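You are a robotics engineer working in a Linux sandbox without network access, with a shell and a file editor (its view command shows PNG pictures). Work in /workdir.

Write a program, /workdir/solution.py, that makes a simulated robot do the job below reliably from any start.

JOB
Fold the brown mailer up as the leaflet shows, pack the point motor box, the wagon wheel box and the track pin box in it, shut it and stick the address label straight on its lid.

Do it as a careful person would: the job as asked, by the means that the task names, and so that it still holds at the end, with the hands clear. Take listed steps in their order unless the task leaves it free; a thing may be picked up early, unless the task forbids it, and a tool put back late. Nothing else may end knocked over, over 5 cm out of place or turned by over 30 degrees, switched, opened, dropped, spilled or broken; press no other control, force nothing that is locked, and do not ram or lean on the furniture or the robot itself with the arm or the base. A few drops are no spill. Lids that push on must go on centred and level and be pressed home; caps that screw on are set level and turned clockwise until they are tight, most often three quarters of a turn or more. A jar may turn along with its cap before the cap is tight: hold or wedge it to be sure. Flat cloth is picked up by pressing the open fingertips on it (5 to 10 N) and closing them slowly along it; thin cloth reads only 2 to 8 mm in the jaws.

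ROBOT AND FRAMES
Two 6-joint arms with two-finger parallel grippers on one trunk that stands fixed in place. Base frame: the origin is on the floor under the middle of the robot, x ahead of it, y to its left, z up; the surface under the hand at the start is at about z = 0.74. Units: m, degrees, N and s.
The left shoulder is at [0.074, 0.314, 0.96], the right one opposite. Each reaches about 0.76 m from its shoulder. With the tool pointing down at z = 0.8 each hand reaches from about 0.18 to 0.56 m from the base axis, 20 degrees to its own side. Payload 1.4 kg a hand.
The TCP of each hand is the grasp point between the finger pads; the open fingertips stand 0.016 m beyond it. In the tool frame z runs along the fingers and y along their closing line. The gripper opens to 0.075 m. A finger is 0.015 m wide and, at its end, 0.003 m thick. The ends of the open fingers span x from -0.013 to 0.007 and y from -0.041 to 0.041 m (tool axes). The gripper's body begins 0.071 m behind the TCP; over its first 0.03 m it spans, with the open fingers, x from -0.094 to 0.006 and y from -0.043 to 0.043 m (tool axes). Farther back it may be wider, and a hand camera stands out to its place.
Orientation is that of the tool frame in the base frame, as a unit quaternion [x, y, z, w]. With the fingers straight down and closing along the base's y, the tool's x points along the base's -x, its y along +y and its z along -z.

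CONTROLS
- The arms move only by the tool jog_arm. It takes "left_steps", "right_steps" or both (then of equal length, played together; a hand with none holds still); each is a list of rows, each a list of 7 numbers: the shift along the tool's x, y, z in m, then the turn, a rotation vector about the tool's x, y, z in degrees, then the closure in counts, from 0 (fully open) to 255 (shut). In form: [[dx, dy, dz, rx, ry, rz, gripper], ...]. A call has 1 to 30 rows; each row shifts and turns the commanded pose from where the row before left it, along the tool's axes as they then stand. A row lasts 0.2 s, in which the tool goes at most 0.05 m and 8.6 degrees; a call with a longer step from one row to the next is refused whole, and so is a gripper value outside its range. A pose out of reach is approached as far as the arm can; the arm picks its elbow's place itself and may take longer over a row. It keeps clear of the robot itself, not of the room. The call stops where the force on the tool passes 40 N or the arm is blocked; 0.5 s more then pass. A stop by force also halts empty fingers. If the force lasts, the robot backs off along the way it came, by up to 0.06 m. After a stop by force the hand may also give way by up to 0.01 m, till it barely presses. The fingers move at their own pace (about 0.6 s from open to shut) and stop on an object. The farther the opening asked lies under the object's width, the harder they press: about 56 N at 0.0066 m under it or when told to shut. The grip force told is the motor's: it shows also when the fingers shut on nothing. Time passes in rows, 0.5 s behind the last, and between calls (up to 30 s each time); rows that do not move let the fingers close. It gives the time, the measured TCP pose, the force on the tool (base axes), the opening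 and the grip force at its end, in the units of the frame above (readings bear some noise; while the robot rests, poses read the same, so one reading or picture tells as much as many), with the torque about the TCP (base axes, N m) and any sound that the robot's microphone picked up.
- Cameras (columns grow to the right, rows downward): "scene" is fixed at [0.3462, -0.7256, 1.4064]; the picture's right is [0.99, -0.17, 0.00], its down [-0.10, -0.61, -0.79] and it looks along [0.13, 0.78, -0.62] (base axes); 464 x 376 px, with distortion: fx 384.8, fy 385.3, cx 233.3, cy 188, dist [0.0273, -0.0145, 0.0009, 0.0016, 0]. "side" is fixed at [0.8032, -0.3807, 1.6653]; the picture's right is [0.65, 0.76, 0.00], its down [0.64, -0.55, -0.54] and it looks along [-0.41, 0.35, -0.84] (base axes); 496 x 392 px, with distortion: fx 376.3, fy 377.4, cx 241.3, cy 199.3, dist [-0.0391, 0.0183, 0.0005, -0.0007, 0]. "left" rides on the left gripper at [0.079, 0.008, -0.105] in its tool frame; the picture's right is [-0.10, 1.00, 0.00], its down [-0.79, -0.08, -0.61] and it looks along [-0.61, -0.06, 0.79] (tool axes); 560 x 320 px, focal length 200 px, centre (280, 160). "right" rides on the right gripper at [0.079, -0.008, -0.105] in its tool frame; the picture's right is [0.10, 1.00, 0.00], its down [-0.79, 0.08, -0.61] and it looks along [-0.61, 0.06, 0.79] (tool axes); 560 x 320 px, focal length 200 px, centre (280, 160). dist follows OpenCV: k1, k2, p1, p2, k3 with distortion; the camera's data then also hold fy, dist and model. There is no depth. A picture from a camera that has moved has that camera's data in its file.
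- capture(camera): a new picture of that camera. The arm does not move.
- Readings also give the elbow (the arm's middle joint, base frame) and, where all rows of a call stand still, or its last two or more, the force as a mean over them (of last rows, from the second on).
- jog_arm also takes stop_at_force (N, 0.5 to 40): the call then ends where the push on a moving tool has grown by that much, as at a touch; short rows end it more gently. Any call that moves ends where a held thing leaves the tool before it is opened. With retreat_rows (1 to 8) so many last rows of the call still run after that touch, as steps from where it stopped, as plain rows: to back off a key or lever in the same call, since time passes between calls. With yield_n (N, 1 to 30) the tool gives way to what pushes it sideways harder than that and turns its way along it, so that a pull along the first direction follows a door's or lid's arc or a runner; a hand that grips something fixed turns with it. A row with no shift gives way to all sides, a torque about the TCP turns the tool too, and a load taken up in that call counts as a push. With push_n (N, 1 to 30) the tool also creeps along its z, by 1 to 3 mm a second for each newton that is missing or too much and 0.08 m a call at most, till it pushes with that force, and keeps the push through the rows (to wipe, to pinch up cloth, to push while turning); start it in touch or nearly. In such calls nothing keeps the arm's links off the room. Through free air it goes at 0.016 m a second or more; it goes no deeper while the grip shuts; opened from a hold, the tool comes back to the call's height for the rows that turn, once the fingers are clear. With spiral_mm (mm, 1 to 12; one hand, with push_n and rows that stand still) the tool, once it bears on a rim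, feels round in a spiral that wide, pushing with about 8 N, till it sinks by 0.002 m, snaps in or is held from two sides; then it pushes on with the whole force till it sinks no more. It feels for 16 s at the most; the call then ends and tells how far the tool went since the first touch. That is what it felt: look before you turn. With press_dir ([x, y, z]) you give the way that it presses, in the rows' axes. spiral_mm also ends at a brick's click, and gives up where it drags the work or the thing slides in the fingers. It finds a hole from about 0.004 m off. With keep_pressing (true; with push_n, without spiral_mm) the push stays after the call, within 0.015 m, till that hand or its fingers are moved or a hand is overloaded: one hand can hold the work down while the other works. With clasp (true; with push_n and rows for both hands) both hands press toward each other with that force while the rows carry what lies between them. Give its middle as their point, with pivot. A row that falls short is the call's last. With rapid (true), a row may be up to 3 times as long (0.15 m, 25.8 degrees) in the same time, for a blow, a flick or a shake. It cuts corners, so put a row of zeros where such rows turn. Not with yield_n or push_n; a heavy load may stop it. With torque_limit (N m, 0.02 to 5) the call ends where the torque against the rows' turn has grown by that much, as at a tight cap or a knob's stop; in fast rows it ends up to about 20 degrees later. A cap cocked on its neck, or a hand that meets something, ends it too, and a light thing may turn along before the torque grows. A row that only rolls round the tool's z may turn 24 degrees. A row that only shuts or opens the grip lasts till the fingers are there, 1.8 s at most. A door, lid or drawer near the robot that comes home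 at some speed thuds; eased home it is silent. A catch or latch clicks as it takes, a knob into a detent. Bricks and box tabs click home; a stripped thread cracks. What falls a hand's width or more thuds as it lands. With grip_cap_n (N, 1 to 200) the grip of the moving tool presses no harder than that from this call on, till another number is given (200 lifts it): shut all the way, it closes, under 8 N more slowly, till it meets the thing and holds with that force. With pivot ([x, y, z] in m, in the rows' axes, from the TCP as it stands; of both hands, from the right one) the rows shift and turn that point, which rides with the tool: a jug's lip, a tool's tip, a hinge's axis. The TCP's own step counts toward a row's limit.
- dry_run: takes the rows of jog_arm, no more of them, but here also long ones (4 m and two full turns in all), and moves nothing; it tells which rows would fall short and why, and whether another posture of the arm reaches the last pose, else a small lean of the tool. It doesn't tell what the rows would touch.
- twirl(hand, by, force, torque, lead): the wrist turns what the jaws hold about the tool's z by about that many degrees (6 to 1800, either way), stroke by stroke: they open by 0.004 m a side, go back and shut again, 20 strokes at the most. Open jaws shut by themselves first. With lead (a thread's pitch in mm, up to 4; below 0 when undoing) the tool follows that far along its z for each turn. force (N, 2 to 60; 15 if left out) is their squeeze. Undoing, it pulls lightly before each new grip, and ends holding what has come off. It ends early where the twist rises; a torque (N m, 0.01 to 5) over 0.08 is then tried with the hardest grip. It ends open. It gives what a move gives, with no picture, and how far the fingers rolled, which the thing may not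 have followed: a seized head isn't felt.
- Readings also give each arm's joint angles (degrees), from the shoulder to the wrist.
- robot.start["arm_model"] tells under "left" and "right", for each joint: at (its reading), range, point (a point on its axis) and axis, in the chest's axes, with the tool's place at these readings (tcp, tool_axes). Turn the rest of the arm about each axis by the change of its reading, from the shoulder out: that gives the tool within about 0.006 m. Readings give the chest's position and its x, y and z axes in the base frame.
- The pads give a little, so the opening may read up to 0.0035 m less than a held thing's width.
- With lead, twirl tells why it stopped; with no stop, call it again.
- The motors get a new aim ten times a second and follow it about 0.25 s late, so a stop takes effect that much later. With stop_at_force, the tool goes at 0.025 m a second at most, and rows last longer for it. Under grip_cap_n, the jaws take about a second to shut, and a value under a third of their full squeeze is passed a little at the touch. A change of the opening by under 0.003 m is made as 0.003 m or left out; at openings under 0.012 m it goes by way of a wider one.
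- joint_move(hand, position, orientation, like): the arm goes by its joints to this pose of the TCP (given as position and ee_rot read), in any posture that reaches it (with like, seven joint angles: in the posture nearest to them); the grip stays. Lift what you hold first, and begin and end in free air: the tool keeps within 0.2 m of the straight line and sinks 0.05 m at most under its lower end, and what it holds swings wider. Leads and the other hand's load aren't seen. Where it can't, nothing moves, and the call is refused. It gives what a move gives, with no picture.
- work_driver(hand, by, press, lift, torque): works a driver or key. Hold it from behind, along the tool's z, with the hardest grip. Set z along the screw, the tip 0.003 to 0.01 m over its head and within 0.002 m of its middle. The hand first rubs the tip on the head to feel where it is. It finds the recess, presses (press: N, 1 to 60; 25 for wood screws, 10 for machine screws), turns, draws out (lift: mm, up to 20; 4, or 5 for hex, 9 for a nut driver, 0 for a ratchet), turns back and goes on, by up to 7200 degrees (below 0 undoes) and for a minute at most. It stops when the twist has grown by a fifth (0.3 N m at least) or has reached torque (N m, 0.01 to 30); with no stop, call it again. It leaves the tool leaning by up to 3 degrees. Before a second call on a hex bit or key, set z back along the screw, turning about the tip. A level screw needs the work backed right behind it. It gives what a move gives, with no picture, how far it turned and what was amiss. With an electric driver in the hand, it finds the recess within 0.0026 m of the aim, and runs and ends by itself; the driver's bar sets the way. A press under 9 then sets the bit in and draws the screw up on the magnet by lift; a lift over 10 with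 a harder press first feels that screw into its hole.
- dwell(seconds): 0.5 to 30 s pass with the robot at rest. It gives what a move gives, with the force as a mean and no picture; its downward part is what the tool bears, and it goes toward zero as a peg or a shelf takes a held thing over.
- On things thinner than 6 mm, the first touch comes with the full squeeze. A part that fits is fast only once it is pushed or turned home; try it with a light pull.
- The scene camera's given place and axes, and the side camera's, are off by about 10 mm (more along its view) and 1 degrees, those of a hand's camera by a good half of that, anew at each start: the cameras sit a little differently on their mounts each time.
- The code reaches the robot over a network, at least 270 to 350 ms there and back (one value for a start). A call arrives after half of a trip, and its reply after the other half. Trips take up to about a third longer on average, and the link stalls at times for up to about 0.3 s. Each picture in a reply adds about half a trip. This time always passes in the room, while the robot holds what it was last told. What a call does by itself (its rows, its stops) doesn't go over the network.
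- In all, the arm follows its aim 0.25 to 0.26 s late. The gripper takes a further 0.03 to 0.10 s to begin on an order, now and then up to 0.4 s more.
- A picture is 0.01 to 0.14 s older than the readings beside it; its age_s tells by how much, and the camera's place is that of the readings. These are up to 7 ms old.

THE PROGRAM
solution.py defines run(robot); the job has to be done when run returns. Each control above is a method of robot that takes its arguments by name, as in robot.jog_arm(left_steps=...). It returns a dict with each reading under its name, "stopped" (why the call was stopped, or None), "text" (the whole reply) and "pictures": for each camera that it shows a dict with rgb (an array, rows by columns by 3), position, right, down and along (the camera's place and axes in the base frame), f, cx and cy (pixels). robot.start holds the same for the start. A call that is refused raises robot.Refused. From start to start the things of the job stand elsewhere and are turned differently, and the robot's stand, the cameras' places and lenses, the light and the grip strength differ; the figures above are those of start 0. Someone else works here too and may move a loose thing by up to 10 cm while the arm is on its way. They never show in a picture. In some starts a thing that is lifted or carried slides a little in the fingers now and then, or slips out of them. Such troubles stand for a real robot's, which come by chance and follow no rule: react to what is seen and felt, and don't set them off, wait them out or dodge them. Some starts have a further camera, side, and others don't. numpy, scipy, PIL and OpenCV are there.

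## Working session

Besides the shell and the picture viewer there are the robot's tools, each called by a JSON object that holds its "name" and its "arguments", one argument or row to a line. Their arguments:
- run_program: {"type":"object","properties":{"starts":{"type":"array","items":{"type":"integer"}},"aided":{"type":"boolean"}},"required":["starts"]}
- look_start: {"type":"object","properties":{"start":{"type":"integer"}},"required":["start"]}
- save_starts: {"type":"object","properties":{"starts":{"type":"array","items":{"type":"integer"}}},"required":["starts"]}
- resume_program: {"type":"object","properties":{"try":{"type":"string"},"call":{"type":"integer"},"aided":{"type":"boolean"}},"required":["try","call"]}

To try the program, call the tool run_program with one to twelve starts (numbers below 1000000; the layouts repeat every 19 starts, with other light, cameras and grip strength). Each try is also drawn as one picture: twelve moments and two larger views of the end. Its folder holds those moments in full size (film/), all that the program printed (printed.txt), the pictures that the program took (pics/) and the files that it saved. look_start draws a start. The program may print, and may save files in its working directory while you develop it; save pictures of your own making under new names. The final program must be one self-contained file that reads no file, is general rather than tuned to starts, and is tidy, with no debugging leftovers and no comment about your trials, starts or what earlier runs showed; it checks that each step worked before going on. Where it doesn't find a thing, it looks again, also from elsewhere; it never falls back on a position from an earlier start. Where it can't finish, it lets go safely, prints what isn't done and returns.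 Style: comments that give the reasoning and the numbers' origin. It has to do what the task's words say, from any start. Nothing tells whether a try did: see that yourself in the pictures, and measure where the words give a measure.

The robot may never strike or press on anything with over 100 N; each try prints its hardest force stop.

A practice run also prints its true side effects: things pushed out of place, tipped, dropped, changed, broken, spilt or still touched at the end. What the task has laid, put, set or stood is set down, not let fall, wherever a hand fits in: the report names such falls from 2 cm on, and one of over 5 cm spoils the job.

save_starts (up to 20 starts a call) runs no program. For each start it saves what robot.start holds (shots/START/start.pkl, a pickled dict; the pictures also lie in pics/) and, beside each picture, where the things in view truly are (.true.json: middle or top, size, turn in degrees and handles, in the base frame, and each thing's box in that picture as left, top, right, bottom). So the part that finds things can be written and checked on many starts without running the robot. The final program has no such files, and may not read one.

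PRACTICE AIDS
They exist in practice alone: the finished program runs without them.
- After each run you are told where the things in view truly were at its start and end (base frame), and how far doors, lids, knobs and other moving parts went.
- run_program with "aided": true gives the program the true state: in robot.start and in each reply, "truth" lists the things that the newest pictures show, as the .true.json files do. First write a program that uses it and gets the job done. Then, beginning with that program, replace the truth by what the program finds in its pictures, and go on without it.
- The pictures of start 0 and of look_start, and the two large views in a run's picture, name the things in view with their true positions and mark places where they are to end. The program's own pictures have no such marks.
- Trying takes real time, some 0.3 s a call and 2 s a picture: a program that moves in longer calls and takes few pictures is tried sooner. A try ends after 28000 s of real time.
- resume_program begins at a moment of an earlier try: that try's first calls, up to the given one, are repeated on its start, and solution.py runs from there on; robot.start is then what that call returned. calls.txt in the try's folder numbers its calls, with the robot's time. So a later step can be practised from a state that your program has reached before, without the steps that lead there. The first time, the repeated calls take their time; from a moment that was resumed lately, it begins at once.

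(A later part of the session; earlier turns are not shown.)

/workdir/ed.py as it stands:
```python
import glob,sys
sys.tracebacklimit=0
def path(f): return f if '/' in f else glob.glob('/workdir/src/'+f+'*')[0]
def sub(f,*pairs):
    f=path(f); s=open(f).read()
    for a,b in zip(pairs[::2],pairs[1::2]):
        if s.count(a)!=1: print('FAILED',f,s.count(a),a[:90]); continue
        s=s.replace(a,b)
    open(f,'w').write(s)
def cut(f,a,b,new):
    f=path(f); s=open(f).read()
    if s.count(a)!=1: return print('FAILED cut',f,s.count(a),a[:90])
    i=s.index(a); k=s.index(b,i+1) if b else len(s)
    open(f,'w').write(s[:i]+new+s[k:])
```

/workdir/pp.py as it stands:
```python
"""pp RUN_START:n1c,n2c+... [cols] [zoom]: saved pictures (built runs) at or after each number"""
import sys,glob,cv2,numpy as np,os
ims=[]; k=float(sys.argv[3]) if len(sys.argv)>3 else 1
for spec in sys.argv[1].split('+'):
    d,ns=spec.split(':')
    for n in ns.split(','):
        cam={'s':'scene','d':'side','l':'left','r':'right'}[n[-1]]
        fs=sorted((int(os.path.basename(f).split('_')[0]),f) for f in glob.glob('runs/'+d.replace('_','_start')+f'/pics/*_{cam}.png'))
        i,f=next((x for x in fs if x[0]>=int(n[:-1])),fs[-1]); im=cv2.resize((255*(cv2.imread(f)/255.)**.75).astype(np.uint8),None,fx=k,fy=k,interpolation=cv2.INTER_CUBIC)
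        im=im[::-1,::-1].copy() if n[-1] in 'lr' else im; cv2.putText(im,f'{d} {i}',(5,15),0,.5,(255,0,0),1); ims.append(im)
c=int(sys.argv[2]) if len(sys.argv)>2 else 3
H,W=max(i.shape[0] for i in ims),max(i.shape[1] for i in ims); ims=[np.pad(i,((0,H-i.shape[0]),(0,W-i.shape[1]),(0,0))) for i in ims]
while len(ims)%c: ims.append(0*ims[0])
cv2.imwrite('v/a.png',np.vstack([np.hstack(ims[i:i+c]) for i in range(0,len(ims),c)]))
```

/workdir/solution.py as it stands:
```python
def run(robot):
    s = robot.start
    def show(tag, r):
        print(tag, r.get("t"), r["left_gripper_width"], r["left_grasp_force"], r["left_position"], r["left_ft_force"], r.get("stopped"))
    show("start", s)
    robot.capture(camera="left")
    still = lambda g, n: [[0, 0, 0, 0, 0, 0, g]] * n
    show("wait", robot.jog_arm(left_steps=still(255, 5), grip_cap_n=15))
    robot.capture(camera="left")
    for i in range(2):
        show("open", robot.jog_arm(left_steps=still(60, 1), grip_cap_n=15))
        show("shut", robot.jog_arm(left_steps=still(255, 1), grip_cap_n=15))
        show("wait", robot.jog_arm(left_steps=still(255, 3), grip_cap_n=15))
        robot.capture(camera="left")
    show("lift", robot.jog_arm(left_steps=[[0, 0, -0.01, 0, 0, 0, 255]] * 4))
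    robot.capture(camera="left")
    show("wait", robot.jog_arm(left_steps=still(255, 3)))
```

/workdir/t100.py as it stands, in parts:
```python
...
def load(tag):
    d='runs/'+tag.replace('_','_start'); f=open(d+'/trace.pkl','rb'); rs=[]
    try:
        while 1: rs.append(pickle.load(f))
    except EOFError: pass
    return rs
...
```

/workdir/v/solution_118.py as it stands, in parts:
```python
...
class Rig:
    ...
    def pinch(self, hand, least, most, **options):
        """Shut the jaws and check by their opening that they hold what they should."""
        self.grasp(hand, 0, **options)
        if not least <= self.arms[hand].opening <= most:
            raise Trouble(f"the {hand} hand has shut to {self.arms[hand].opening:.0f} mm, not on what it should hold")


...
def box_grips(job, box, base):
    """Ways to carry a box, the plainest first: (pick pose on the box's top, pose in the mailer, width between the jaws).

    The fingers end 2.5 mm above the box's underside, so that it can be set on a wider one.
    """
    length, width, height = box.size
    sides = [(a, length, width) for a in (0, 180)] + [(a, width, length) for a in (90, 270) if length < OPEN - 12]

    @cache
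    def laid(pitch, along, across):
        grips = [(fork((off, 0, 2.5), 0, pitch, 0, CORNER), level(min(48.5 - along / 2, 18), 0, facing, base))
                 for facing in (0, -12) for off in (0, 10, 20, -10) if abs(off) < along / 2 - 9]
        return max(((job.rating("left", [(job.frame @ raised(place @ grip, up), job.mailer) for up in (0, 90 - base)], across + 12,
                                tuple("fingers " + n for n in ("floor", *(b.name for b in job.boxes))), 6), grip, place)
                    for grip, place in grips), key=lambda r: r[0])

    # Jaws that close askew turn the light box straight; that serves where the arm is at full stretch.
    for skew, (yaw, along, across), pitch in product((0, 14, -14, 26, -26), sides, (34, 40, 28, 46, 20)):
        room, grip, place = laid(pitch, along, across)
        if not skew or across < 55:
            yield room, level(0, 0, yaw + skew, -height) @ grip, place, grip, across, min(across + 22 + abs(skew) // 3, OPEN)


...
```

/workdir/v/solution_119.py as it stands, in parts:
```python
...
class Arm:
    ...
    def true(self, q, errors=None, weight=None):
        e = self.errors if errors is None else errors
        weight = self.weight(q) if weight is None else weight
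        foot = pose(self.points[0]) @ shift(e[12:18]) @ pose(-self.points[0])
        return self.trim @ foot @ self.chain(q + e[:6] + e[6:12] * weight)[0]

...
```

{"name": "resume_program", "arguments": {
  "try": "119_start191",
  "call": 602
}}

```text
start 191: the program ran to its end; ended at 871 s after 14 calls; force stops 0; side effects: parcel wheels is still touched; picture: runs/120_start191/film.png
truly, at the start (base frame, m): brown mailer middle [0.28, 0.033, 0.741], turned -68.0 degrees; point motor box middle [0.298, 0.508, 0.754], turned 14.0 degrees; brown mailer inside top [0.284, 0.034, 0.743], turned -68.0 degrees; wagon wheel box middle [0.318, 0.429, 0.754], turned 14.0 degrees; track pin box middle [0.338, 0.349, 0.754], turned 14.0 degrees; address label middle [0.411, -0.299, 0.815], turned -113.0 degrees; brown mailer front wall middle [0.194, -0.001, 0.741], turned to -0.0 degrees (shut 90.0, open 0.0); brown mailer right outer wall middle [0.328, -0.088, 0.741], turned to -0.0 degrees (shut 90.0, open 0.0); brown mailer back wall middle [0.367, 0.067, 0.741], turned to -0.0 degrees (shut 90.0, open 0.0); brown mailer right front ear middle [0.237, -0.108, 0.741], turned to -0.0 degrees (shut 90.0, open 0.0); brown mailer left outer wall middle [0.232, 0.154, 0.741], turned to -0.0 degrees (shut 90.0, open 0.0); brown mailer right back ear middle [0.408, -0.04, 0.741], turned to 0.0 degrees (shut 90.0, open 0.0); brown mailer left front ear middle [0.153, 0.106, 0.741], turned to -0.0 degrees (shut 90.0, open 0.0); brown mailer left inner wall middle [0.203, 0.227, 0.741], turned to 0.0 degrees (shut 90.0, open 0.0); brown mailer right wall top middle [0.343, -0.125, 0.741], turned to 0.0 degrees (shut 90.0, open 0.0); brown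 mailer left back ear middle [0.323, 0.174, 0.741], turned to 0.0 degrees (shut 90.0, open 0.0)
truly, at the end (base frame, m): brown mailer middle [0.448, -0.004, 0.741], turned -91.0 degrees; point motor box middle [0.454, -0.005, 0.751], turned 0.0 degrees; wagon wheel box middle [0.316, 0.425, 0.775], turned 16.0 degrees; track pin box middle [0.347, 0.353, 0.754], turned 14.0 degrees; address label middle [0.411, -0.299, 0.815], turned -113.0 degrees; order board middle [0.327, 0.435, 0.743], turned 14.0 degrees; label feeder middle [0.451, -0.315, 0.777], turned -113.0 degrees; brown mailer right lid wing middle [0.505, -0.114, 0.869], turned to 0.3 degrees (shut 90.0, open 0.0); brown mailer right wall top middle [0.447, -0.094, 0.815], turned to 80.6 degrees (shut 90.0, open 0.0); brown mailer right front ear middle [0.415, -0.093, 0.777], turned to 89.5 degrees (shut 90.0, open 0.0); brown mailer right outer wall middle [0.447, -0.097, 0.778], turned to 89.7 degrees (shut 90.0, open 0.0); brown mailer right inner wall middle [0.447, -0.09, 0.78], turned to 98.8 degrees (shut 90.0, open 0.0); brown mailer left outer wall middle [0.449, 0.09, 0.778], turned to 89.7 degrees (shut 90.0, open 0.0); brown mailer left wall top middle [0.449, 0.087, 0.815], turned to 81.3 degrees (shut 90.0, open 0.0); brown mailer left inner wall middle [0.449, 0.083, 0.78], turned to 98.1 degrees (shut 90.0, open 0.0); brown mailer left back ear middle [0.481, 0.086, 0.777], turned to 89.5 degrees (shut 90.0, open 0.0)
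truly, parts that move: brown mailer front wall turns from 90 (shut) to 0 (open) degrees: -0 at the start, -0 to 153.4 on the way, 89.2 at the end; brown mailer right outer wall turns from 90 (shut) to 0 (open) degrees: -0 at the start, -0.1 to 90.3 on the way, 89.7 at the end; brown mailer back wall turns from 90 (shut) to 0 (open) degrees: -0 at the start, -0 to 92.4 on the way, 89.2 at the end; brown mailer right front ear turns from 90 (shut) to 0 (open) degrees: -0 at the start, -41.8 to 160.5 on the way, 89.5 at the end; brown mailer left outer wall turns from 90 (shut) to 0 (open) degrees: -0 at the start, -1.8 to 90.3 on the way, 89.7 at the end; brown mailer right back ear turns from 90 (shut) to 0 (open) degrees: 0 at the start, 0 to 164.2 on the way, 89.5 at the end; brown mailer left front ear turns from 90 (shut) to 0 (open) degrees: -0 at the start, -41.8 to 161.1 on the way, 89.5 at the end; brown mailer left inner wall turns from 90 (shut) to 0 (open) degrees: 0 at the start, -0.3 to 109.7 on the way, 98.1 at the end
start 855.4 0.0482 12.7 [0.3269, 0.4339, 0.7687] [0.0, -1.0, 1.3] None
wait 857.8 0.048 11.6 [0.327, 0.434, 0.7687] [-0.5, -1.0, 0.3] None
open 859.5 0.057 0.1 [0.3272, 0.434, 0.7688] [0.5, -0.1, 0.2] None
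shut 861.1 0.048 13.2 [0.3263, 0.434, 0.7685] [-0.1, -0.1, 0.1] None
wait 862.5 0.048 13.6 [0.3263, 0.434, 0.7685] [-0.2, -0.2, -0.2] None
open 864.2 0.057 0.2 [0.3263, 0.4339, 0.7685] [0.5, 0.5, 0.4] None
shut 865.8 0.048 13.7 [0.3265, 0.4337, 0.7685] [0.7, -1.1, -0.5] None
wait 867.2 0.048 14.1 [0.3265, 0.4337, 0.7685] [0.4, -0.3, 0.0] None
lift 869.2 0.048 13.7 [0.3134, 0.4273, 0.7896] [1.4, 0.2, -0.9] None
wait 871.1 0.048 13.2 [0.3134, 0.4273, 0.7896] [1.9, -0.1, -0.3] None
```

```bash
cd /workdir && cp v/solution_119.py solution.py && python3 - <<'EOF'
import glob,json,collections
c=collections.Counter()
for f in glob.glob('shots/*/pics/*scene.true.json')+glob.glob('shots/*/*scene.true.json'):
    j=json.load(open(f))
    for t in (j if isinstance(j,list) else j.get('things',j.values())):
        if isinstance(t,dict) and t.get('name','').endswith(' box'): c[t['name'],str(t.get('size'))]+=1
print(*c.items(),sep='\n')
EOF
sed -n 165,186p src/d2_things.py; grep -h "has shut to" runs/1[01]*/printed.txt | sort | uniq -c | sort -rn | head -20; grep -n "pinch(" src/*.py; grep -n "across" src/i_pack.py | cut -c1-150
```

```text
(('point motor box', '[0.085, 0.05, 0.017]'), 19)
(('wagon wheel box', '[0.075, 0.045, 0.016]'), 19)
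(('track pin box', '[0.06, 0.04, 0.016]'), 19)
    template[across < 0.1, 6:] = -0.5, 1
    return Thing(name, [colour, pale], template[across > -0.42],
                 [block((-length / 2, length / 2), (-width / 2, width / 2), (-height, 0))],
                 TABLE + BOARD + height, (150, 830, -330, 660), range(0, 360, 20), size)


BOARD = 6.0         # thickness of the board that the boxes lie on
FEEDER = 75.0       # height of the label's feeder
CURL = 2.0          # and of the label's free end above it


def other_things():
    """The boxes, largest first, the label on its feeder, the board and the leaflet; measures are from pictures."""
    boxes = [box("point motor box", (85, 50, 17), lambda v: ramp(np.minimum(-0.07 - v.red, 0.3 - abs(v.blue)), 0.08)),
             box("wagon wheel box", (75, 45, 16),
                 lambda v: ramp(np.minimum.reduce([-0.32 - v.blue - v.red, 0.45 - v.red, v.light + 1]), 0.2)),
             box("track pin box", (60, 40, 16), lambda v: ramp(v.red + 0.3 * v.blue - 0.4, 0.25))]
    # The white label's last 24 mm stand out over the near edge of the feeder, and curl up a little. The
    # feeder has under 0.45 of the label's light and the table 0.7 to 0.85, so each needs a look of its own.
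    label, feeder = slab_marks(80, 60, 0, (0.7, 2, 6)), slab_marks(118, 120, FEEDER, (8,), 43) * (1, 1, 1, 1, 1, 1, -0.7)
    label = label[(label[:, 6] < 0) | (label[:, 5] > 0)]
    label[:, 2] = np.interp(label[:, 0], (-40, -16), (CURL, 0))
      4 packing the wagon wheel box: the left hand has shut to 48 mm, not on what it should hold
      2 packing the wagon wheel box: the left hand has shut to 49 mm, not on what it should hold
      1 sticking the label on: the right hand has shut to 9 mm, not on what it should hold
      1 sticking the label on: the right hand has shut to 5 mm, not on what it should hold
      1 packing the point motor box: the left hand has shut to 55 mm, not on what it should hold
      1 packing the point motor box: the left hand has shut to 0 mm, not on what it should hold
src/b_arm.py:393:    def pinch(self, hand, least, most, **options):
src/g_tray.py:226:    rig.pinch("right", 0.8, 4.5)
src/g_tray.py:301:        rig.pinch(hand, 0.8, 4.5)
src/g_tray.py:329:    job.rig.pinch(hand, 0.8, 4.5)
src/h_sides.py:45:    rig.pinch(hand, 0.8, 6)
src/h_sides.py:111:    job.rig.pinch(hand, 5, 13)
src/i_pack.py:118:    rig.pinch("left", across - 5, across + 3, grip_cap_n=15)     # the full squeeze would crush such thin card
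src/j_close.py:45:            rig.pinch(hand, 0.8, 4.5)
src/j_close.py:81:    job.rig.pinch("left", 0.8, 4.5)
src/k_label.py:55:    rig.pinch("right", *LABEL_GRIP)
src/k_label.py:57:    rig.pinch("right", *LABEL_GRIP)
17:    def laid(pitch, along, across):
20:        return max(((job.rating("left", [(job.frame @ raised(place @ grip, up), job.mailer) for up in (0, 90 - base)], across + 12,
25:    for skew, (yaw, along, across), pitch in product((0, 14, -14, 26, -26), sides, (34, 40, 28, 46, 20)):
26:        room, grip, place = laid(pitch, along, across)
27:        if not skew or across < 55:
28:            yield room, level(0, 0, yaw + skew, -height) @ grip, place, grip, across, min(across + 22 + abs(skew) // 3, OPEN)
92:        room, key, place, grip, across, opening = best_grip()
93:        B_LOG("    grip", round(room), box.name, yaw_of(key) - 180, key[2, 2], across)
118:    rig.pinch("left", across - 5, across + 3, grip_cap_n=15)     # the full squeeze would crush such thin card
119:    return place, grip, across
122:def put_box(job, box, place, grip, across):
125:    turned = level(0, 0, 0 if across == box.size[1] else 90, height)
129:    if arm.opening < across - 5:
140:    rig.grasp("left", min(across + 12, OPEN), grip_cap_n=200)
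170:        place, grip, across = take_box(job, box, base)
173:            put_box(job, box, place, grip, across)
175:            if arm.load and arm.opening > across - 5:       # still in the fingers: it is set back, not dropped
```

```bash
cd /workdir && grep -n "^HALF_X\|^WALL\|^CARD\|^LID\b\|^TOP" src/*.py; python3 pp.py 120_191:0l,9999l 2 1.5; ls runs/120_start191/pics | grep png | tail -5
```

```text
src/c_mailer.py:7:CARD = 3.0
src/c_mailer.py:8:HALF_X, HALF_Y = 56.5, 93.3         # the floor, crease to crease
src/c_mailer.py:9:WALL = 73.2                         # height of a wall, crease to crease
src/c_mailer.py:11:TOP = 76.0                          # height of the shut lid's upper face
660_left.png
662_left.png
666_left.png
670_left.png
672_left.png
```

View /workdir/v/a.png

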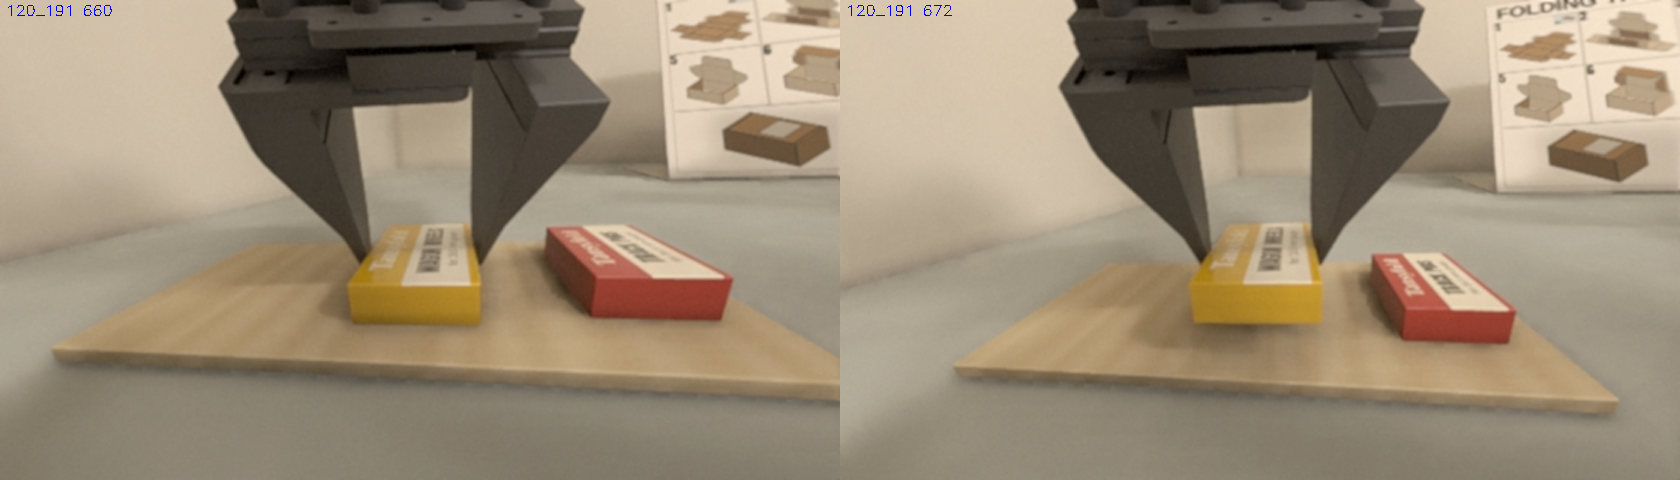

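```bash
cd /workdir && cat > e1.py <<'EOF'
from ed import *
sub('i_pack',
'''    rig.pinch("left", across - 5, across + 3, grip_cap_n=15)     # the full squeeze would crush such thin card
''',
'''    # The full squeeze would crush such thin card. Under a light one the box may stay askew: at 17 degrees
    # it reads 7 mm wider, and still clears the back wall.
    rig.pinch("left", across - 5, across + 7, grip_cap_n=15)
''',
'''turn the light box straight; that''', '''turn the light box nearly straight; that''')
EOF
python3 e1.py && ./build && cp solution.py v/solution_121.py && diff v/solution_118.py solution.py; python3 -c "import solution"
```

```text
3022 lines
2403c2403
<     # Jaws that close askew turn the light box straight; that serves where the arm is at full stretch.
---
>     # Jaws that close askew turn the light box nearly straight; that serves where the arm is at full stretch.
2495c2495,2497
<     rig.pinch("left", across - 5, across + 3, grip_cap_n=15)     # the full squeeze would crush such thin card
---
>     # The full squeeze would crush such thin card. Under a light one the box may stay askew: at 17 degrees
>     # it reads 7 mm wider, and still clears the back wall.
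>     rig.pinch("left", across - 5, across + 7, grip_cap_n=15)
2737,2738c2739,2741
<     inside, above = tuck_tip(job)
<     return above < -3 and (inside > -4 or job.angles["lid"] > 83)     # a flap left outside holds the lid at 75
---
>     """A flap left outside holds the lid at about 75 degrees and springs back to under 50 itself."""
>     (inside, above), lid, tuck = tuck_tip(job), job.angles["lid"], job.angles["tuck"]
>     return above < -3 and (inside > -4 or lid > 83 or min(lid, tuck) > 78)
2855c2858
<     def check():
---
>     def shut(camera):
2857c2860
<         job.see("left", {"lid": (-8, 94 if felt[-1] else 82), "tuck": (20, 120)}, least=2)
---
>         job.see(camera, {"lid": (-8, 94 if felt[-1] else 82), "tuck": (20, 120)}, least=2)
2858a2862,2869
> 
>     def check():
>         """The hand over the lid hides its edges; where touch and picture disagree, it makes way for a second look."""
>         if shut("left"):
>             return True
>         if felt[-1]:
>             job.park("left")
>         return felt[-1] and shut("scene")
```

{"name": "run_program", "arguments": {
  "starts": [192,193,194,195,196,197,198,199,200,201,202,210]
}}

```text
start 192: the program ran to its end; ended at 1228 s after 865 calls; force stops 1, the hardest at 40 N; side effects: none; picture: runs/121_start192/film.png
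truly, at the start (base frame, m): brown mailer middle [0.381, -0.021, 0.741], turned -90.0 degrees; point motor box middle [0.488, 0.444, 0.754], turned -35.0 degrees; brown mailer inside top [0.385, -0.021, 0.743], turned -90.0 degrees; wagon wheel box middle [0.441, 0.376, 0.754], turned -35.0 degrees; track pin box middle [0.394, 0.309, 0.754], turned -35.0 degrees; address label middle [0.452, -0.401, 0.815], turned -81.0 degrees; label feeder middle [0.494, -0.394, 0.777], turned -81.0 degrees; brown mailer right inner wall middle [0.381, -0.231, 0.741], turned to 0.0 degrees (shut 90.0, open 0.0); order board middle [0.442, 0.378, 0.743], turned -35.0 degrees; brown mailer right wall top middle [0.381, -0.191, 0.741], turned to 0.0 degrees (shut 90.0, open 0.0); brown mailer right outer wall middle [0.381, -0.151, 0.741], turned to -0.0 degrees (shut 90.0, open 0.0); brown mailer right front ear middle [0.29, -0.137, 0.741], turned to -0.0 degrees (shut 90.0, open 0.0); brown mailer right back ear middle [0.473, -0.137, 0.741], turned to 0.0 degrees (shut 90.0, open 0.0); brown mailer left inner wall middle [0.381, 0.188, 0.741], turned to 0.0 degrees (shut 90.0, open 0.0); brown mailer left wall top middle [0.381, 0.148, 0.741], turned to 0.0 degrees (shut 90.0, open 0.0)
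truly, at the end (base frame, m): address label middle [0.459, -0.039, 0.814], turned -92.0 degrees; order board middle [0.444, 0.378, 0.743], turned -34.0 degrees; label feeder middle [0.495, -0.394, 0.777], turned -81.0 degrees; brown mailer right wall top middle [0.453, -0.107, 0.814], turned to 94.7 degrees (shut 90.0, open 0.0); brown mailer right outer wall middle [0.453, -0.11, 0.778], turned to 89.7 degrees (shut 90.0, open 0.0); brown mailer right inner wall middle [0.453, -0.103, 0.778], turned to 84.8 degrees (shut 90.0, open 0.0); brown mailer right lid wing middle [0.455, -0.099, 0.785], turned to 89.2 degrees (shut 90.0, open 0.0); brown mailer left wall top middle [0.461, 0.073, 0.814], turned to 93.1 degrees (shut 90.0, open 0.0); brown mailer left inner wall middle [0.461, 0.069, 0.778], turned to 86.4 degrees (shut 90.0, open 0.0); brown mailer lid middle [0.457, -0.017, 0.812], turned to 91.5 degrees (shut 90.0, open 0.0); brown mailer front wall middle [0.4, -0.014, 0.778], turned to 89.4 degrees (shut 90.0, open 0.0); brown mailer back wall middle [0.513, -0.02, 0.778], turned to 91.0 degrees (shut 90.0, open 0.0)
truly, parts that move: brown mailer right inner wall turns from 90 (shut) to 0 (open) degrees: 0 at the start, -0.2 to 101.2 on the way, 84.8 at the end; brown mailer right wall top turns from 90 (shut) to 0 (open) degrees: 0 at the start, -0.1 to 99.6 on the way, 94.7 at the end; brown mailer right outer wall turns from 90 (shut) to 0 (open) degrees: -0 at the start, -0.1 to 90.3 on the way, 89.7 at the end; brown mailer right front ear turns from 90 (shut) to 0 (open) degrees: -0 at the start, -34.1 to 161.1 on the way, 89.5 at the end; brown mailer right back ear turns from 90 (shut) to 0 (open) degrees: 0 at the start, 0 to 165.8 on the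 way, 89.5 at the end; brown mailer left inner wall turns from 90 (shut) to 0 (open) degrees: 0 at the start, 0 to 108.6 on the way, 86.4 at the end; brown mailer left wall top turns from 90 (shut) to 0 (open) degrees: 0 at the start, 0 to 98.5 on the way, 93.1 at the end; brown mailer left outer wall turns from 90 (shut) to 0 (open) degrees: -0 at the start, -0.1 to 90.3 on the way, 89.6 at the end
The mailer is folded, packed, shut and labelled.

start 193: the program ran to its end; ended at 1246 s after 876 calls; force stops 0; side effects: none; picture: runs/121_start193/film.png
truly, at the start (base frame, m): brown mailer middle [0.43, -0.065, 0.741], turned -92.0 degrees; point motor box middle [0.617, 0.411, 0.754], turned 10.0 degrees; brown mailer inside top [0.434, -0.065, 0.743], turned -92.0 degrees; wagon wheel box middle [0.63, 0.33, 0.754], turned 10.0 degrees; track pin box middle [0.644, 0.25, 0.754], turned 10.0 degrees; address label middle [0.527, -0.446, 0.815], turned -95.0 degrees; brown mailer right front ear middle [0.334, -0.177, 0.741], turned to -0.0 degrees (shut 90.0, open 0.0); brown mailer front wall middle [0.337, -0.061, 0.741], turned to 0.0 degrees (shut 90.0, open 0.0); brown mailer right outer wall middle [0.425, -0.195, 0.741], turned to -0.0 degrees (shut 90.0, open 0.0); brown mailer right wall top middle [0.423, -0.235, 0.741], turned to 0.0 degrees (shut 90.0, open 0.0); brown mailer right inner wall middle [0.421, -0.274, 0.741], turned to 0.0 degrees (shut 90.0, open 0.0); brown mailer left front ear middle [0.343, 0.054, 0.741], turned to -0.0 degrees (shut 90.0, open 0.0); brown mailer right back ear middle [0.517, -0.184, 0.741], turned to 0.0 degrees (shut 90.0, open 0.0); brown mailer back wall middle [0.523, -0.069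, 0.741], turned to -0.0 degrees (shut 90.0, open 0.0); brown mailer left outer wall middle [0.435, 0.065, 0.741], turned to -0.0 degrees (shut 90.0, open 0.0); brown mailer left wall top middle [0.436, 0.105, 0.741], turned to 0.0 degrees (shut 90.0, open 0.0)
truly, at the end (base frame, m): address label middle [0.443, -0.038, 0.814], turned -93.0 degrees; label feeder middle [0.57, -0.45, 0.777], turned -95.0 degrees; brown mailer right wall top middle [0.438, -0.106, 0.814], turned to 92.9 degrees (shut 90.0, open 0.0); brown mailer right outer wall middle [0.438, -0.11, 0.778], turned to 89.6 degrees (shut 90.0, open 0.0); brown mailer right inner wall middle [0.438, -0.103, 0.778], turned to 86.6 degrees (shut 90.0, open 0.0); brown mailer lid middle [0.444, -0.016, 0.812], turned to 91.4 degrees (shut 90.0, open 0.0); brown mailer front wall middle [0.387, -0.013, 0.778], turned to 89.4 degrees (shut 90.0, open 0.0); brown mailer tuck flap middle [0.39, -0.013, 0.777], turned to 88.2 degrees (shut 90.0, open 0.0); brown mailer back wall middle [0.499, -0.02, 0.778], turned to 91.0 degrees (shut 90.0, open 0.0); order board middle [0.633, 0.332, 0.743], turned 9.0 degrees
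truly, parts that move: brown mailer right front ear turns from 90 (shut) to 0 (open) degrees: -0 at the start, -41.3 to 161.5 on the way, 89.5 at the end; brown mailer front wall turns from 90 (shut) to 0 (open) degrees: 0 at the start, 0 to 152.6 on the way, 89.4 at the end; brown mailer right outer wall turns from 90 (shut) to 0 (open) degrees: -0 at the start, -0.4 to 90.3 on the way, 89.6 at the end; brown mailer right wall top turns from 90 (shut) to 0 (open) degrees: 0 at the start, -0.7 to 99.5 on the way, 92.9 at the end; brown mailer right inner wall turns from 90 (shut) to 0 (open) degrees: 0 at the start, -0.7 to 110.6 on the way, 86.6 at the end; brown mailer left front ear turns from 90 (shut) to 0 (open) degrees: -0 at the start, -41.3 to 160.3 on the way, 89.5 at the end; brown mailer right back ear turns from 90 (shut) to 0 (open) degrees: 0 at the start, 0 to 166.7 on the way, 89.5 at the end; brown mailer back wall turns from 90 (shut) to 0 (open) degrees: -0 at the start, -0 to 92.4 on the way, 91 at the end
The mailer is folded, packed, shut and labelled.

start 194: the program ran to its end; ended at 1441 s after 933 calls; force stops 0; side effects: none; picture: runs/121_start194/film.png
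truly, at the start (base frame, m): brown mailer middle [0.418, -0.017, 0.741], turned -97.0 degrees; point motor box middle [0.698, 0.307, 0.754], turned -145.0 degrees; brown mailer inside top [0.422, -0.017, 0.743], turned -97.0 degrees; wagon wheel box middle [0.651, 0.374, 0.754], turned -145.0 degrees; track pin box middle [0.604, 0.441, 0.754], turned -145.0 degrees; address label middle [0.53, -0.363, 0.815], turned -89.0 degrees; brown mailer left front ear middle [0.342, 0.109, 0.741], turned to -0.0 degrees (shut 90.0, open 0.0); brown mailer left inner wall middle [0.444, 0.19, 0.741], turned to 0.0 degrees (shut 90.0, open 0.0); brown mailer left wall top middle [0.439, 0.152, 0.741], turned to 0.0 degrees (shut 90.0, open 0.0); brown mailer left outer wall middle [0.434, 0.112, 0.741], turned to -0.0 degrees (shut 90.0, open 0.0); brown mailer right inner wall middle [0.392, -0.224, 0.741], turned to 0.0 degrees (shut 90.0, open 0.0); brown mailer front wall middle [0.326, -0.005, 0.741], turned to 0.0 degrees (shut 90.0, open 0.0); brown mailer right wall top middle [0.397, -0.185, 0.741], turned to 0.0 degrees (shut 90.0, open 0.0); brown mailer left back ear middle [0.523, 0.086, 0.741], turned to 0.0 degrees (shut 90.0, open 0.0); label feeder middle [0.573, -0.362, 0.777], turned -89.0 degrees; brown mailer right outer wall middle [0.402, -0.146, 0.741], turned to -0.0 degrees (shut 90.0, open 0.0)
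truly, at the end (base frame, m): address label middle [0.442, -0.04, 0.814], turned -93.0 degrees; brown mailer left wall top middle [0.45, 0.076, 0.814], turned to 94.7 degrees (shut 90.0, open 0.0); brown mailer left outer wall middle [0.45, 0.079, 0.778], turned to 89.7 degrees (shut 90.0, open 0.0); brown mailer left inner wall middle [0.45, 0.072, 0.778], turned to 84.8 degrees (shut 90.0, open 0.0); order board middle [0.658, 0.371, 0.743], turned -145.0 degrees; brown mailer front wall middle [0.39, -0.012, 0.778], turned to 89.3 degrees (shut 90.0, open 0.0); brown mailer tuck flap middle [0.393, -0.012, 0.777], turned to 88.2 degrees (shut 90.0, open 0.0); brown mailer lid middle [0.447, -0.014, 0.812], turned to 91.4 degrees (shut 90.0, open 0.0)
truly, parts that move: brown mailer left front ear turns from 90 (shut) to 0 (open) degrees: -0 at the start, -34.9 to 161.5 on the way, 89.5 at the end; brown mailer left inner wall turns from 90 (shut) to 0 (open) degrees: 0 at the start, -0.8 to 102 on the way, 84.8 at the end; brown mailer left wall top turns from 90 (shut) to 0 (open) degrees: 0 at the start, -0.7 to 98.2 on the way, 94.7 at the end; brown mailer left outer wall turns from 90 (shut) to 0 (open) degrees: -0 at the start, -2.3 to 90.3 on the way, 89.7 at the end; brown mailer right inner wall turns from 90 (shut) to 0 (open) degrees: 0 at the start, -0.7 to 110.2 on the way, 86.5 at the end; brown mailer front wall turns from 90 (shut) to 0 (open) degrees: 0 at the start, 0 to 155.7 on the way, 89.3 at the end; brown mailer right wall top turns from 90 (shut) to 0 (open) degrees: 0 at the start, -0.7 to 99.2 on the way, 93.1 at the end; brown mailer left back ear turns from 90 (shut) to 0 (open) degrees: 0 at the start, 0 to 161.2 on the way, 89.5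 at the end
packing the point motor box: the left hand has shut to 0 mm, not on what it should hold
packing the point motor box: the left hand has shut to 0 mm, not on what it should hold
packing the point motor box: the left arm was stopped on its way: stopped in row 7 (left hand): the held thing left the tool; the commanded pose is now the measured one
packing the wagon wheel box: the left arm was stopped on its way: stopped in row 13 (left hand): the held thing left the tool; the commanded pose is now the measured one
The mailer is folded, packed, shut and labelled.

start 195: the program ran to its end; ended at 1417 s after 961 calls; force stops 0; side effects: none; picture: runs/121_start195/film.png
truly, at the start (base frame, m): brown mailer middle [0.361, -0.071, 0.741], turned -117.0 degrees; point motor box middle [0.461, 0.304, 0.754], turned 50.0 degrees; brown mailer inside top [0.365, -0.073, 0.743], turned -117.0 degrees; wagon wheel box middle [0.525, 0.252, 0.754], turned 50.0 degrees; track pin box middle [0.588, 0.199, 0.754], turned 50.0 degrees; address label middle [0.44, -0.477, 0.815], turned -58.0 degrees; brown mailer right outer wall middle [0.302, -0.187, 0.741], turned to -0.0 degrees (shut 90.0, open 0.0); brown mailer right front ear middle [0.227, -0.132, 0.741], turned to -0.0 degrees (shut 90.0, open 0.0); brown mailer front wall middle [0.279, -0.029, 0.741], turned to 0.0 degrees (shut 90.0, open 0.0); brown mailer right wall top middle [0.284, -0.222, 0.741], turned to 0.0 degrees (shut 90.0, open 0.0); brown mailer right back ear middle [0.39, -0.215, 0.741], turned to 0.0 degrees (shut 90.0, open 0.0); brown mailer back wall middle [0.444, -0.113, 0.741], turned to -0.0 degrees (shut 90.0, open 0.0); brown mailer right inner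 wall middle [0.266, -0.257, 0.741], turned to 0.0 degrees (shut 90.0, open 0.0); brown mailer left outer wall middle [0.42, 0.045, 0.741], turned to -0.0 degrees (shut 90.0, open 0.0); brown mailer left front ear middle [0.332, 0.073, 0.741], turned to -0.0 degrees (shut 90.0, open 0.0); brown mailer right lid wing middle [0.475, -0.252, 0.741], turned to 0.0 degrees (shut 90.0, open 0.0)
truly, at the end (base frame, m): address label middle [0.462, -0.032, 0.814], turned -91.0 degrees; label feeder middle [0.477, -0.454, 0.777], turned -58.0 degrees; order board middle [0.528, 0.253, 0.743], turned 51.0 degrees
truly, parts that move: brown mailer right outer wall turns from 90 (shut) to 0 (open) degrees: -0 at the start, -1.5 to 90.3 on the way, 89.6 at the end; brown mailer right front ear turns from 90 (shut) to 0 (open) degrees: -0 at the start, -71.8 to 160 on the way, 89.5 at the end; brown mailer front wall turns from 90 (shut) to 0 (open) degrees: 0 at the start, 0 to 161.6 on the way, 89.3 at the end; brown mailer right wall top turns from 90 (shut) to 0 (open) degrees: 0 at the start, -1.3 to 99.3 on the way, 93.9 at the end; brown mailer right back ear turns from 90 (shut) to 0 (open) degrees: 0 at the start, 0 to 164 on the way, 89.5 at the end; brown mailer back wall turns from 90 (shut) to 0 (open) degrees: -0 at the start, -0.1 to 92.4 on the way, 91 at the end; brown mailer right inner wall turns from 90 (shut) to 0 (open) degrees: 0 at the start, -1.3 to 108.4 on the way, 85.5 at the end; brown mailer left outer wall turns from 90 (shut) to 0 (open) degrees: -0 at the start, -1.5 to 90.3 on the way, 89.6 at the end
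The mailer is folded, packed, shut and labelled.

start 196: the program ran to its end; ended at 1256 s after 906 calls; force stops 0; side effects: none; picture: runs/121_start196/film.png
truly, at the start (base frame, m): brown mailer middle [0.265, -0.067, 0.741], turned -111.0 degrees; point motor box middle [0.327, 0.282, 0.754], turned 124.0 degrees; brown mailer inside top [0.269, -0.068, 0.743], turned -111.0 degrees; wagon wheel box middle [0.395, 0.328, 0.754], turned 124.0 degrees; track pin box middle [0.463, 0.374, 0.754], turned 124.0 degrees; address label middle [0.375, -0.424, 0.815], turned -68.0 degrees; brown mailer front wall middle [0.179, -0.034, 0.741], turned to 0.0 degrees (shut 90.0, open 0.0); brown mailer back wall middle [0.352, -0.1, 0.741], turned to -0.0 degrees (shut 90.0, open 0.0); brown mailer left inner wall middle [0.339, 0.129, 0.741], turned to 0.0 degrees (shut 90.0, open 0.0); brown mailer left outer wall middle [0.311, 0.055, 0.741], turned to -0.0 degrees (shut 90.0, open 0.0); order board middle [0.393, 0.327, 0.743], turned 124.0 degrees; brown mailer left front ear middle [0.22, 0.073, 0.741], turned to -0.0 degrees (shut 90.0, open 0.0); brown mailer left back ear middle [0.392, 0.008, 0.741], turned to 0.0 degrees (shut 90.0, open 0.0); brown mailer left wall top middle [0.325, 0.092, 0.741], turned to 0.0 degrees (shut 90.0, open 0.0); brown mailer right outer wall middle [0.219, -0.188, 0.741], turned to -0.0 degrees (shut 90.0, open 0.0); brown mailer right front ear middle [0.139, -0.142, 0.741], turned to -0.0 degrees (shut 90.0, open 0.0)
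truly, at the end (base frame, m): address label middle [0.461, -0.029, 0.814], turned -95.0 degrees; label feeder middle [0.415, -0.407, 0.777], turned -68.0 degrees; order board middle [0.394, 0.327, 0.743], turned 124.0 degrees; brown mailer right wall top middle [0.455, -0.098, 0.814], turned to 94.3 degrees (shut 90.0, open 0.0); brown mailer right outer wall middle [0.455, -0.102, 0.778], turned to 89.6 degrees (shut 90.0, open 0.0); brown mailer left wall top middle [0.468, 0.082, 0.814], turned to 94.7 degrees (shut 90.0, open 0.0); brown mailer right lid wing middle [0.458, -0.091, 0.785], turned to 89.2 degrees (shut 90.0, open 0.0); brown mailer right inner wall middle [0.455, -0.094, 0.778], turned to 85.2 degrees (shut 90.0, open 0.0); brown mailer left outer wall middle [0.469, 0.085, 0.778], turned to 89.7 degrees (shut 90.0, open 0.0); brown mailer left inner wall middle [0.468, 0.078, 0.778], turned to 84.7 degrees (shut 90.0, open 0.0); brown mailer left lid wing middle [0.47, 0.074, 0.785], turned to 89.2 degrees (shut 90.0, open 0.0); brown mailer lid middle [0.462, -0.008, 0.812], turned to 91.4 degrees (shut 90.0, open 0.0); brown mailer front wall middle [0.405, -0.004, 0.778], turned to 89.3 degrees (shut 90.0, open 0.0); brown mailer tuck flap middle [0.408, -0.004, 0.777], turned to 88.2 degrees (shut 90.0, open 0.0); brown mailer back wall middle [0.517, -0.013, 0.778], turned to 91.0 degrees (shut 90.0, open 0.0)
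truly, parts that move: brown mailer front wall turns from 90 (shut) to 0 (open) degrees: 0 at the start, 0 to 153.6 on the way, 89.3 at the end; brown mailer back wall turns from 90 (shut) to 0 (open) degrees: -0 at the start, -0 to 92.4 on the way, 91 at the end; brown mailer left inner wall turns from 90 (shut) to 0 (open) degrees: 0 at the start, -0.1 to 105.1 on the way, 84.7 at the end; brown mailer left outer wall turns from 90 (shut) to 0 (open) degrees: -0 at the start, -1 to 90.3 on the way, 89.7 at the end; brown mailer left front ear turns from 90 (shut) to 0 (open) degrees: -0 at the start, -44.9 to 160.5 on the way, 89.5 at the end; brown mailer left back ear turns from 90 (shut) to 0 (open) degrees: 0 at the start, 0 to 159.9 on the way, 89.5 at the end; brown mailer left wall top turns from 90 (shut) to 0 (open) degrees: 0 at the start, 0 to 99.5 on the way, 94.7 at the end; brown mailer right outer wall turns from 90 (shut) to 0 (open) degrees: -0 at the start, -0.7 to 90.3 on the way, 89.6 at the end
The mailer is folded, packed, shut and labelled.

start 197: the program ran to its end; ended at 1374 s after 940 calls; force stops 0; side effects: none; picture: runs/121_start197/film.png
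truly, at the start (base frame, m): brown mailer middle [0.294, 0.077, 0.741], turned -78.0 degrees; point motor box middle [0.357, 0.486, 0.754], turned 73.0 degrees; brown mailer inside top [0.298, 0.078, 0.743], turned -78.0 degrees; wagon wheel box middle [0.435, 0.462, 0.754], turned 73.0 degrees; track pin box middle [0.513, 0.438, 0.754], turned 73.0 degrees; address label middle [0.438, -0.267, 0.815], turned -120.0 degrees; brown mailer front wall middle [0.203, 0.058, 0.741], turned to 0.0 degrees (shut 90.0, open 0.0); brown mailer right front ear middle [0.228, -0.055, 0.741], turned to -0.0 degrees (shut 90.0, open 0.0); brown mailer right outer wall middle [0.321, -0.05, 0.741], turned to -0.0 degrees (shut 90.0, open 0.0); brown mailer back wall middle [0.385, 0.097, 0.741], turned to -0.0 degrees (shut 90.0, open 0.0); brown mailer left front ear middle [0.18, 0.171, 0.741], turned to -0.0 degrees (shut 90.0, open 0.0); brown mailer right wall top middle [0.329, -0.089, 0.741], turned to 0.0 degrees (shut 90.0, open 0.0); brown mailer right back ear middle [0.407, -0.016, 0.741], turned to 0.0 degrees (shut 90.0, open 0.0); brown mailer left outer wall middle [0.267, 0.204, 0.741], turned to -0.0 degrees (shut 90.0, open 0.0); brown mailer left back ear middle [0.359, 0.209, 0.741], turned to 0.0 degrees (shut 90.0, open 0.0); brown mailer right inner wall middle [0.337, -0.127, 0.741], turned to 0.0 degrees (shut 90.0, open 0.0)
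truly, at the end (base frame, m): address label middle [0.445, -0.032, 0.814], turned -88.0 degrees; label feeder middle [0.476, -0.289, 0.777], turned -120.0 degrees; order board middle [0.435, 0.464, 0.743], turned 73.0 degrees; brown mailer right wall top middle [0.446, -0.101, 0.814], turned to 94.7 degrees (shut 90.0, open 0.0); brown mailer right outer wall middle [0.446, -0.104, 0.778], turned to 89.7 degrees (shut 90.0, open 0.0); brown mailer left wall top middle [0.442, 0.079, 0.814], turned to 94.7 degrees (shut 90.0, open 0.0); brown mailer right inner wall middle [0.446, -0.097, 0.778], turned to 84.7 degrees (shut 90.0, open 0.0); brown mailer right lid wing middle [0.448, -0.093, 0.785], turned to 89.2 degrees (shut 90.0, open 0.0); brown mailer left outer wall middle [0.442, 0.083, 0.778], turned to 89.7 degrees (shut 90.0, open 0.0); brown mailer left inner wall middle [0.442, 0.076, 0.778], turned to 84.8 degrees (shut 90.0, open 0.0); brown mailer left lid wing middle [0.444, 0.072, 0.785], turned to 89.2 degrees (shut 90.0, open 0.0); brown mailer front wall middle [0.387, -0.012, 0.778], turned to 89.3 degrees (shut 90.0, open 0.0); brown mailer lid middle [0.445, -0.011, 0.812], turned to 91.4 degrees (shut 90.0, open 0.0); brown mailer tuck flap middle [0.39, -0.012, 0.777], turned to 88.2 degrees (shut 90.0, open 0.0); brown mailer back wall middle [0.5, -0.01, 0.778], turned to 91.0 degrees (shut 90.0, open 0.0)
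truly, parts that move: brown mailer front wall turns from 90 (shut) to 0 (open) degrees: 0 at the start, 0 to 153.1 on the way, 89.3 at the end; brown mailer right front ear turns from 90 (shut) to 0 (open) degrees: -0 at the start, -41.3 to 161.1 on the way, 89.5 at the end; brown mailer right outer wall turns from 90 (shut) to 0 (open) degrees: -0 at the start, -0.8 to 90.3 on the way, 89.7 at the end; brown mailer back wall turns from 90 (shut) to 0 (open) degrees: -0 at the start, -0 to 92.4 on the way, 91 at the end; brown mailer left front ear turns from 90 (shut) to 0 (open) degrees: -0 at the start, -41.3 to 161 on the way, 89.5 at the end; brown mailer right wall top turns from 90 (shut) to 0 (open) degrees: 0 at the start, -1.2 to 99.5 on the way, 94.7 at the end; brown mailer right back ear turns from 90 (shut) to 0 (open) degrees: 0 at the start, 0 to 165.2 on the way, 89.5 at the end; brown mailer left outer wall turns from 90 (shut) to 0 (open) degrees: -0 at the start, -0.5 to 90.3 on the way, 89.7 at the end
packing the point motor box: the left arm was stopped on its way: stopped in row 9 (left hand): the held thing left the tool; the commanded pose is now the measured one
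sticking the label on: the right hand has shut to 5 mm, not on what it should hold
The mailer is folded, packed, shut and labelled.

start 198: the program ran to its end; ended at 1332 s after 907 calls; force stops 1, the hardest at 40 N; side effects: none; picture: runs/121_start198/film.png
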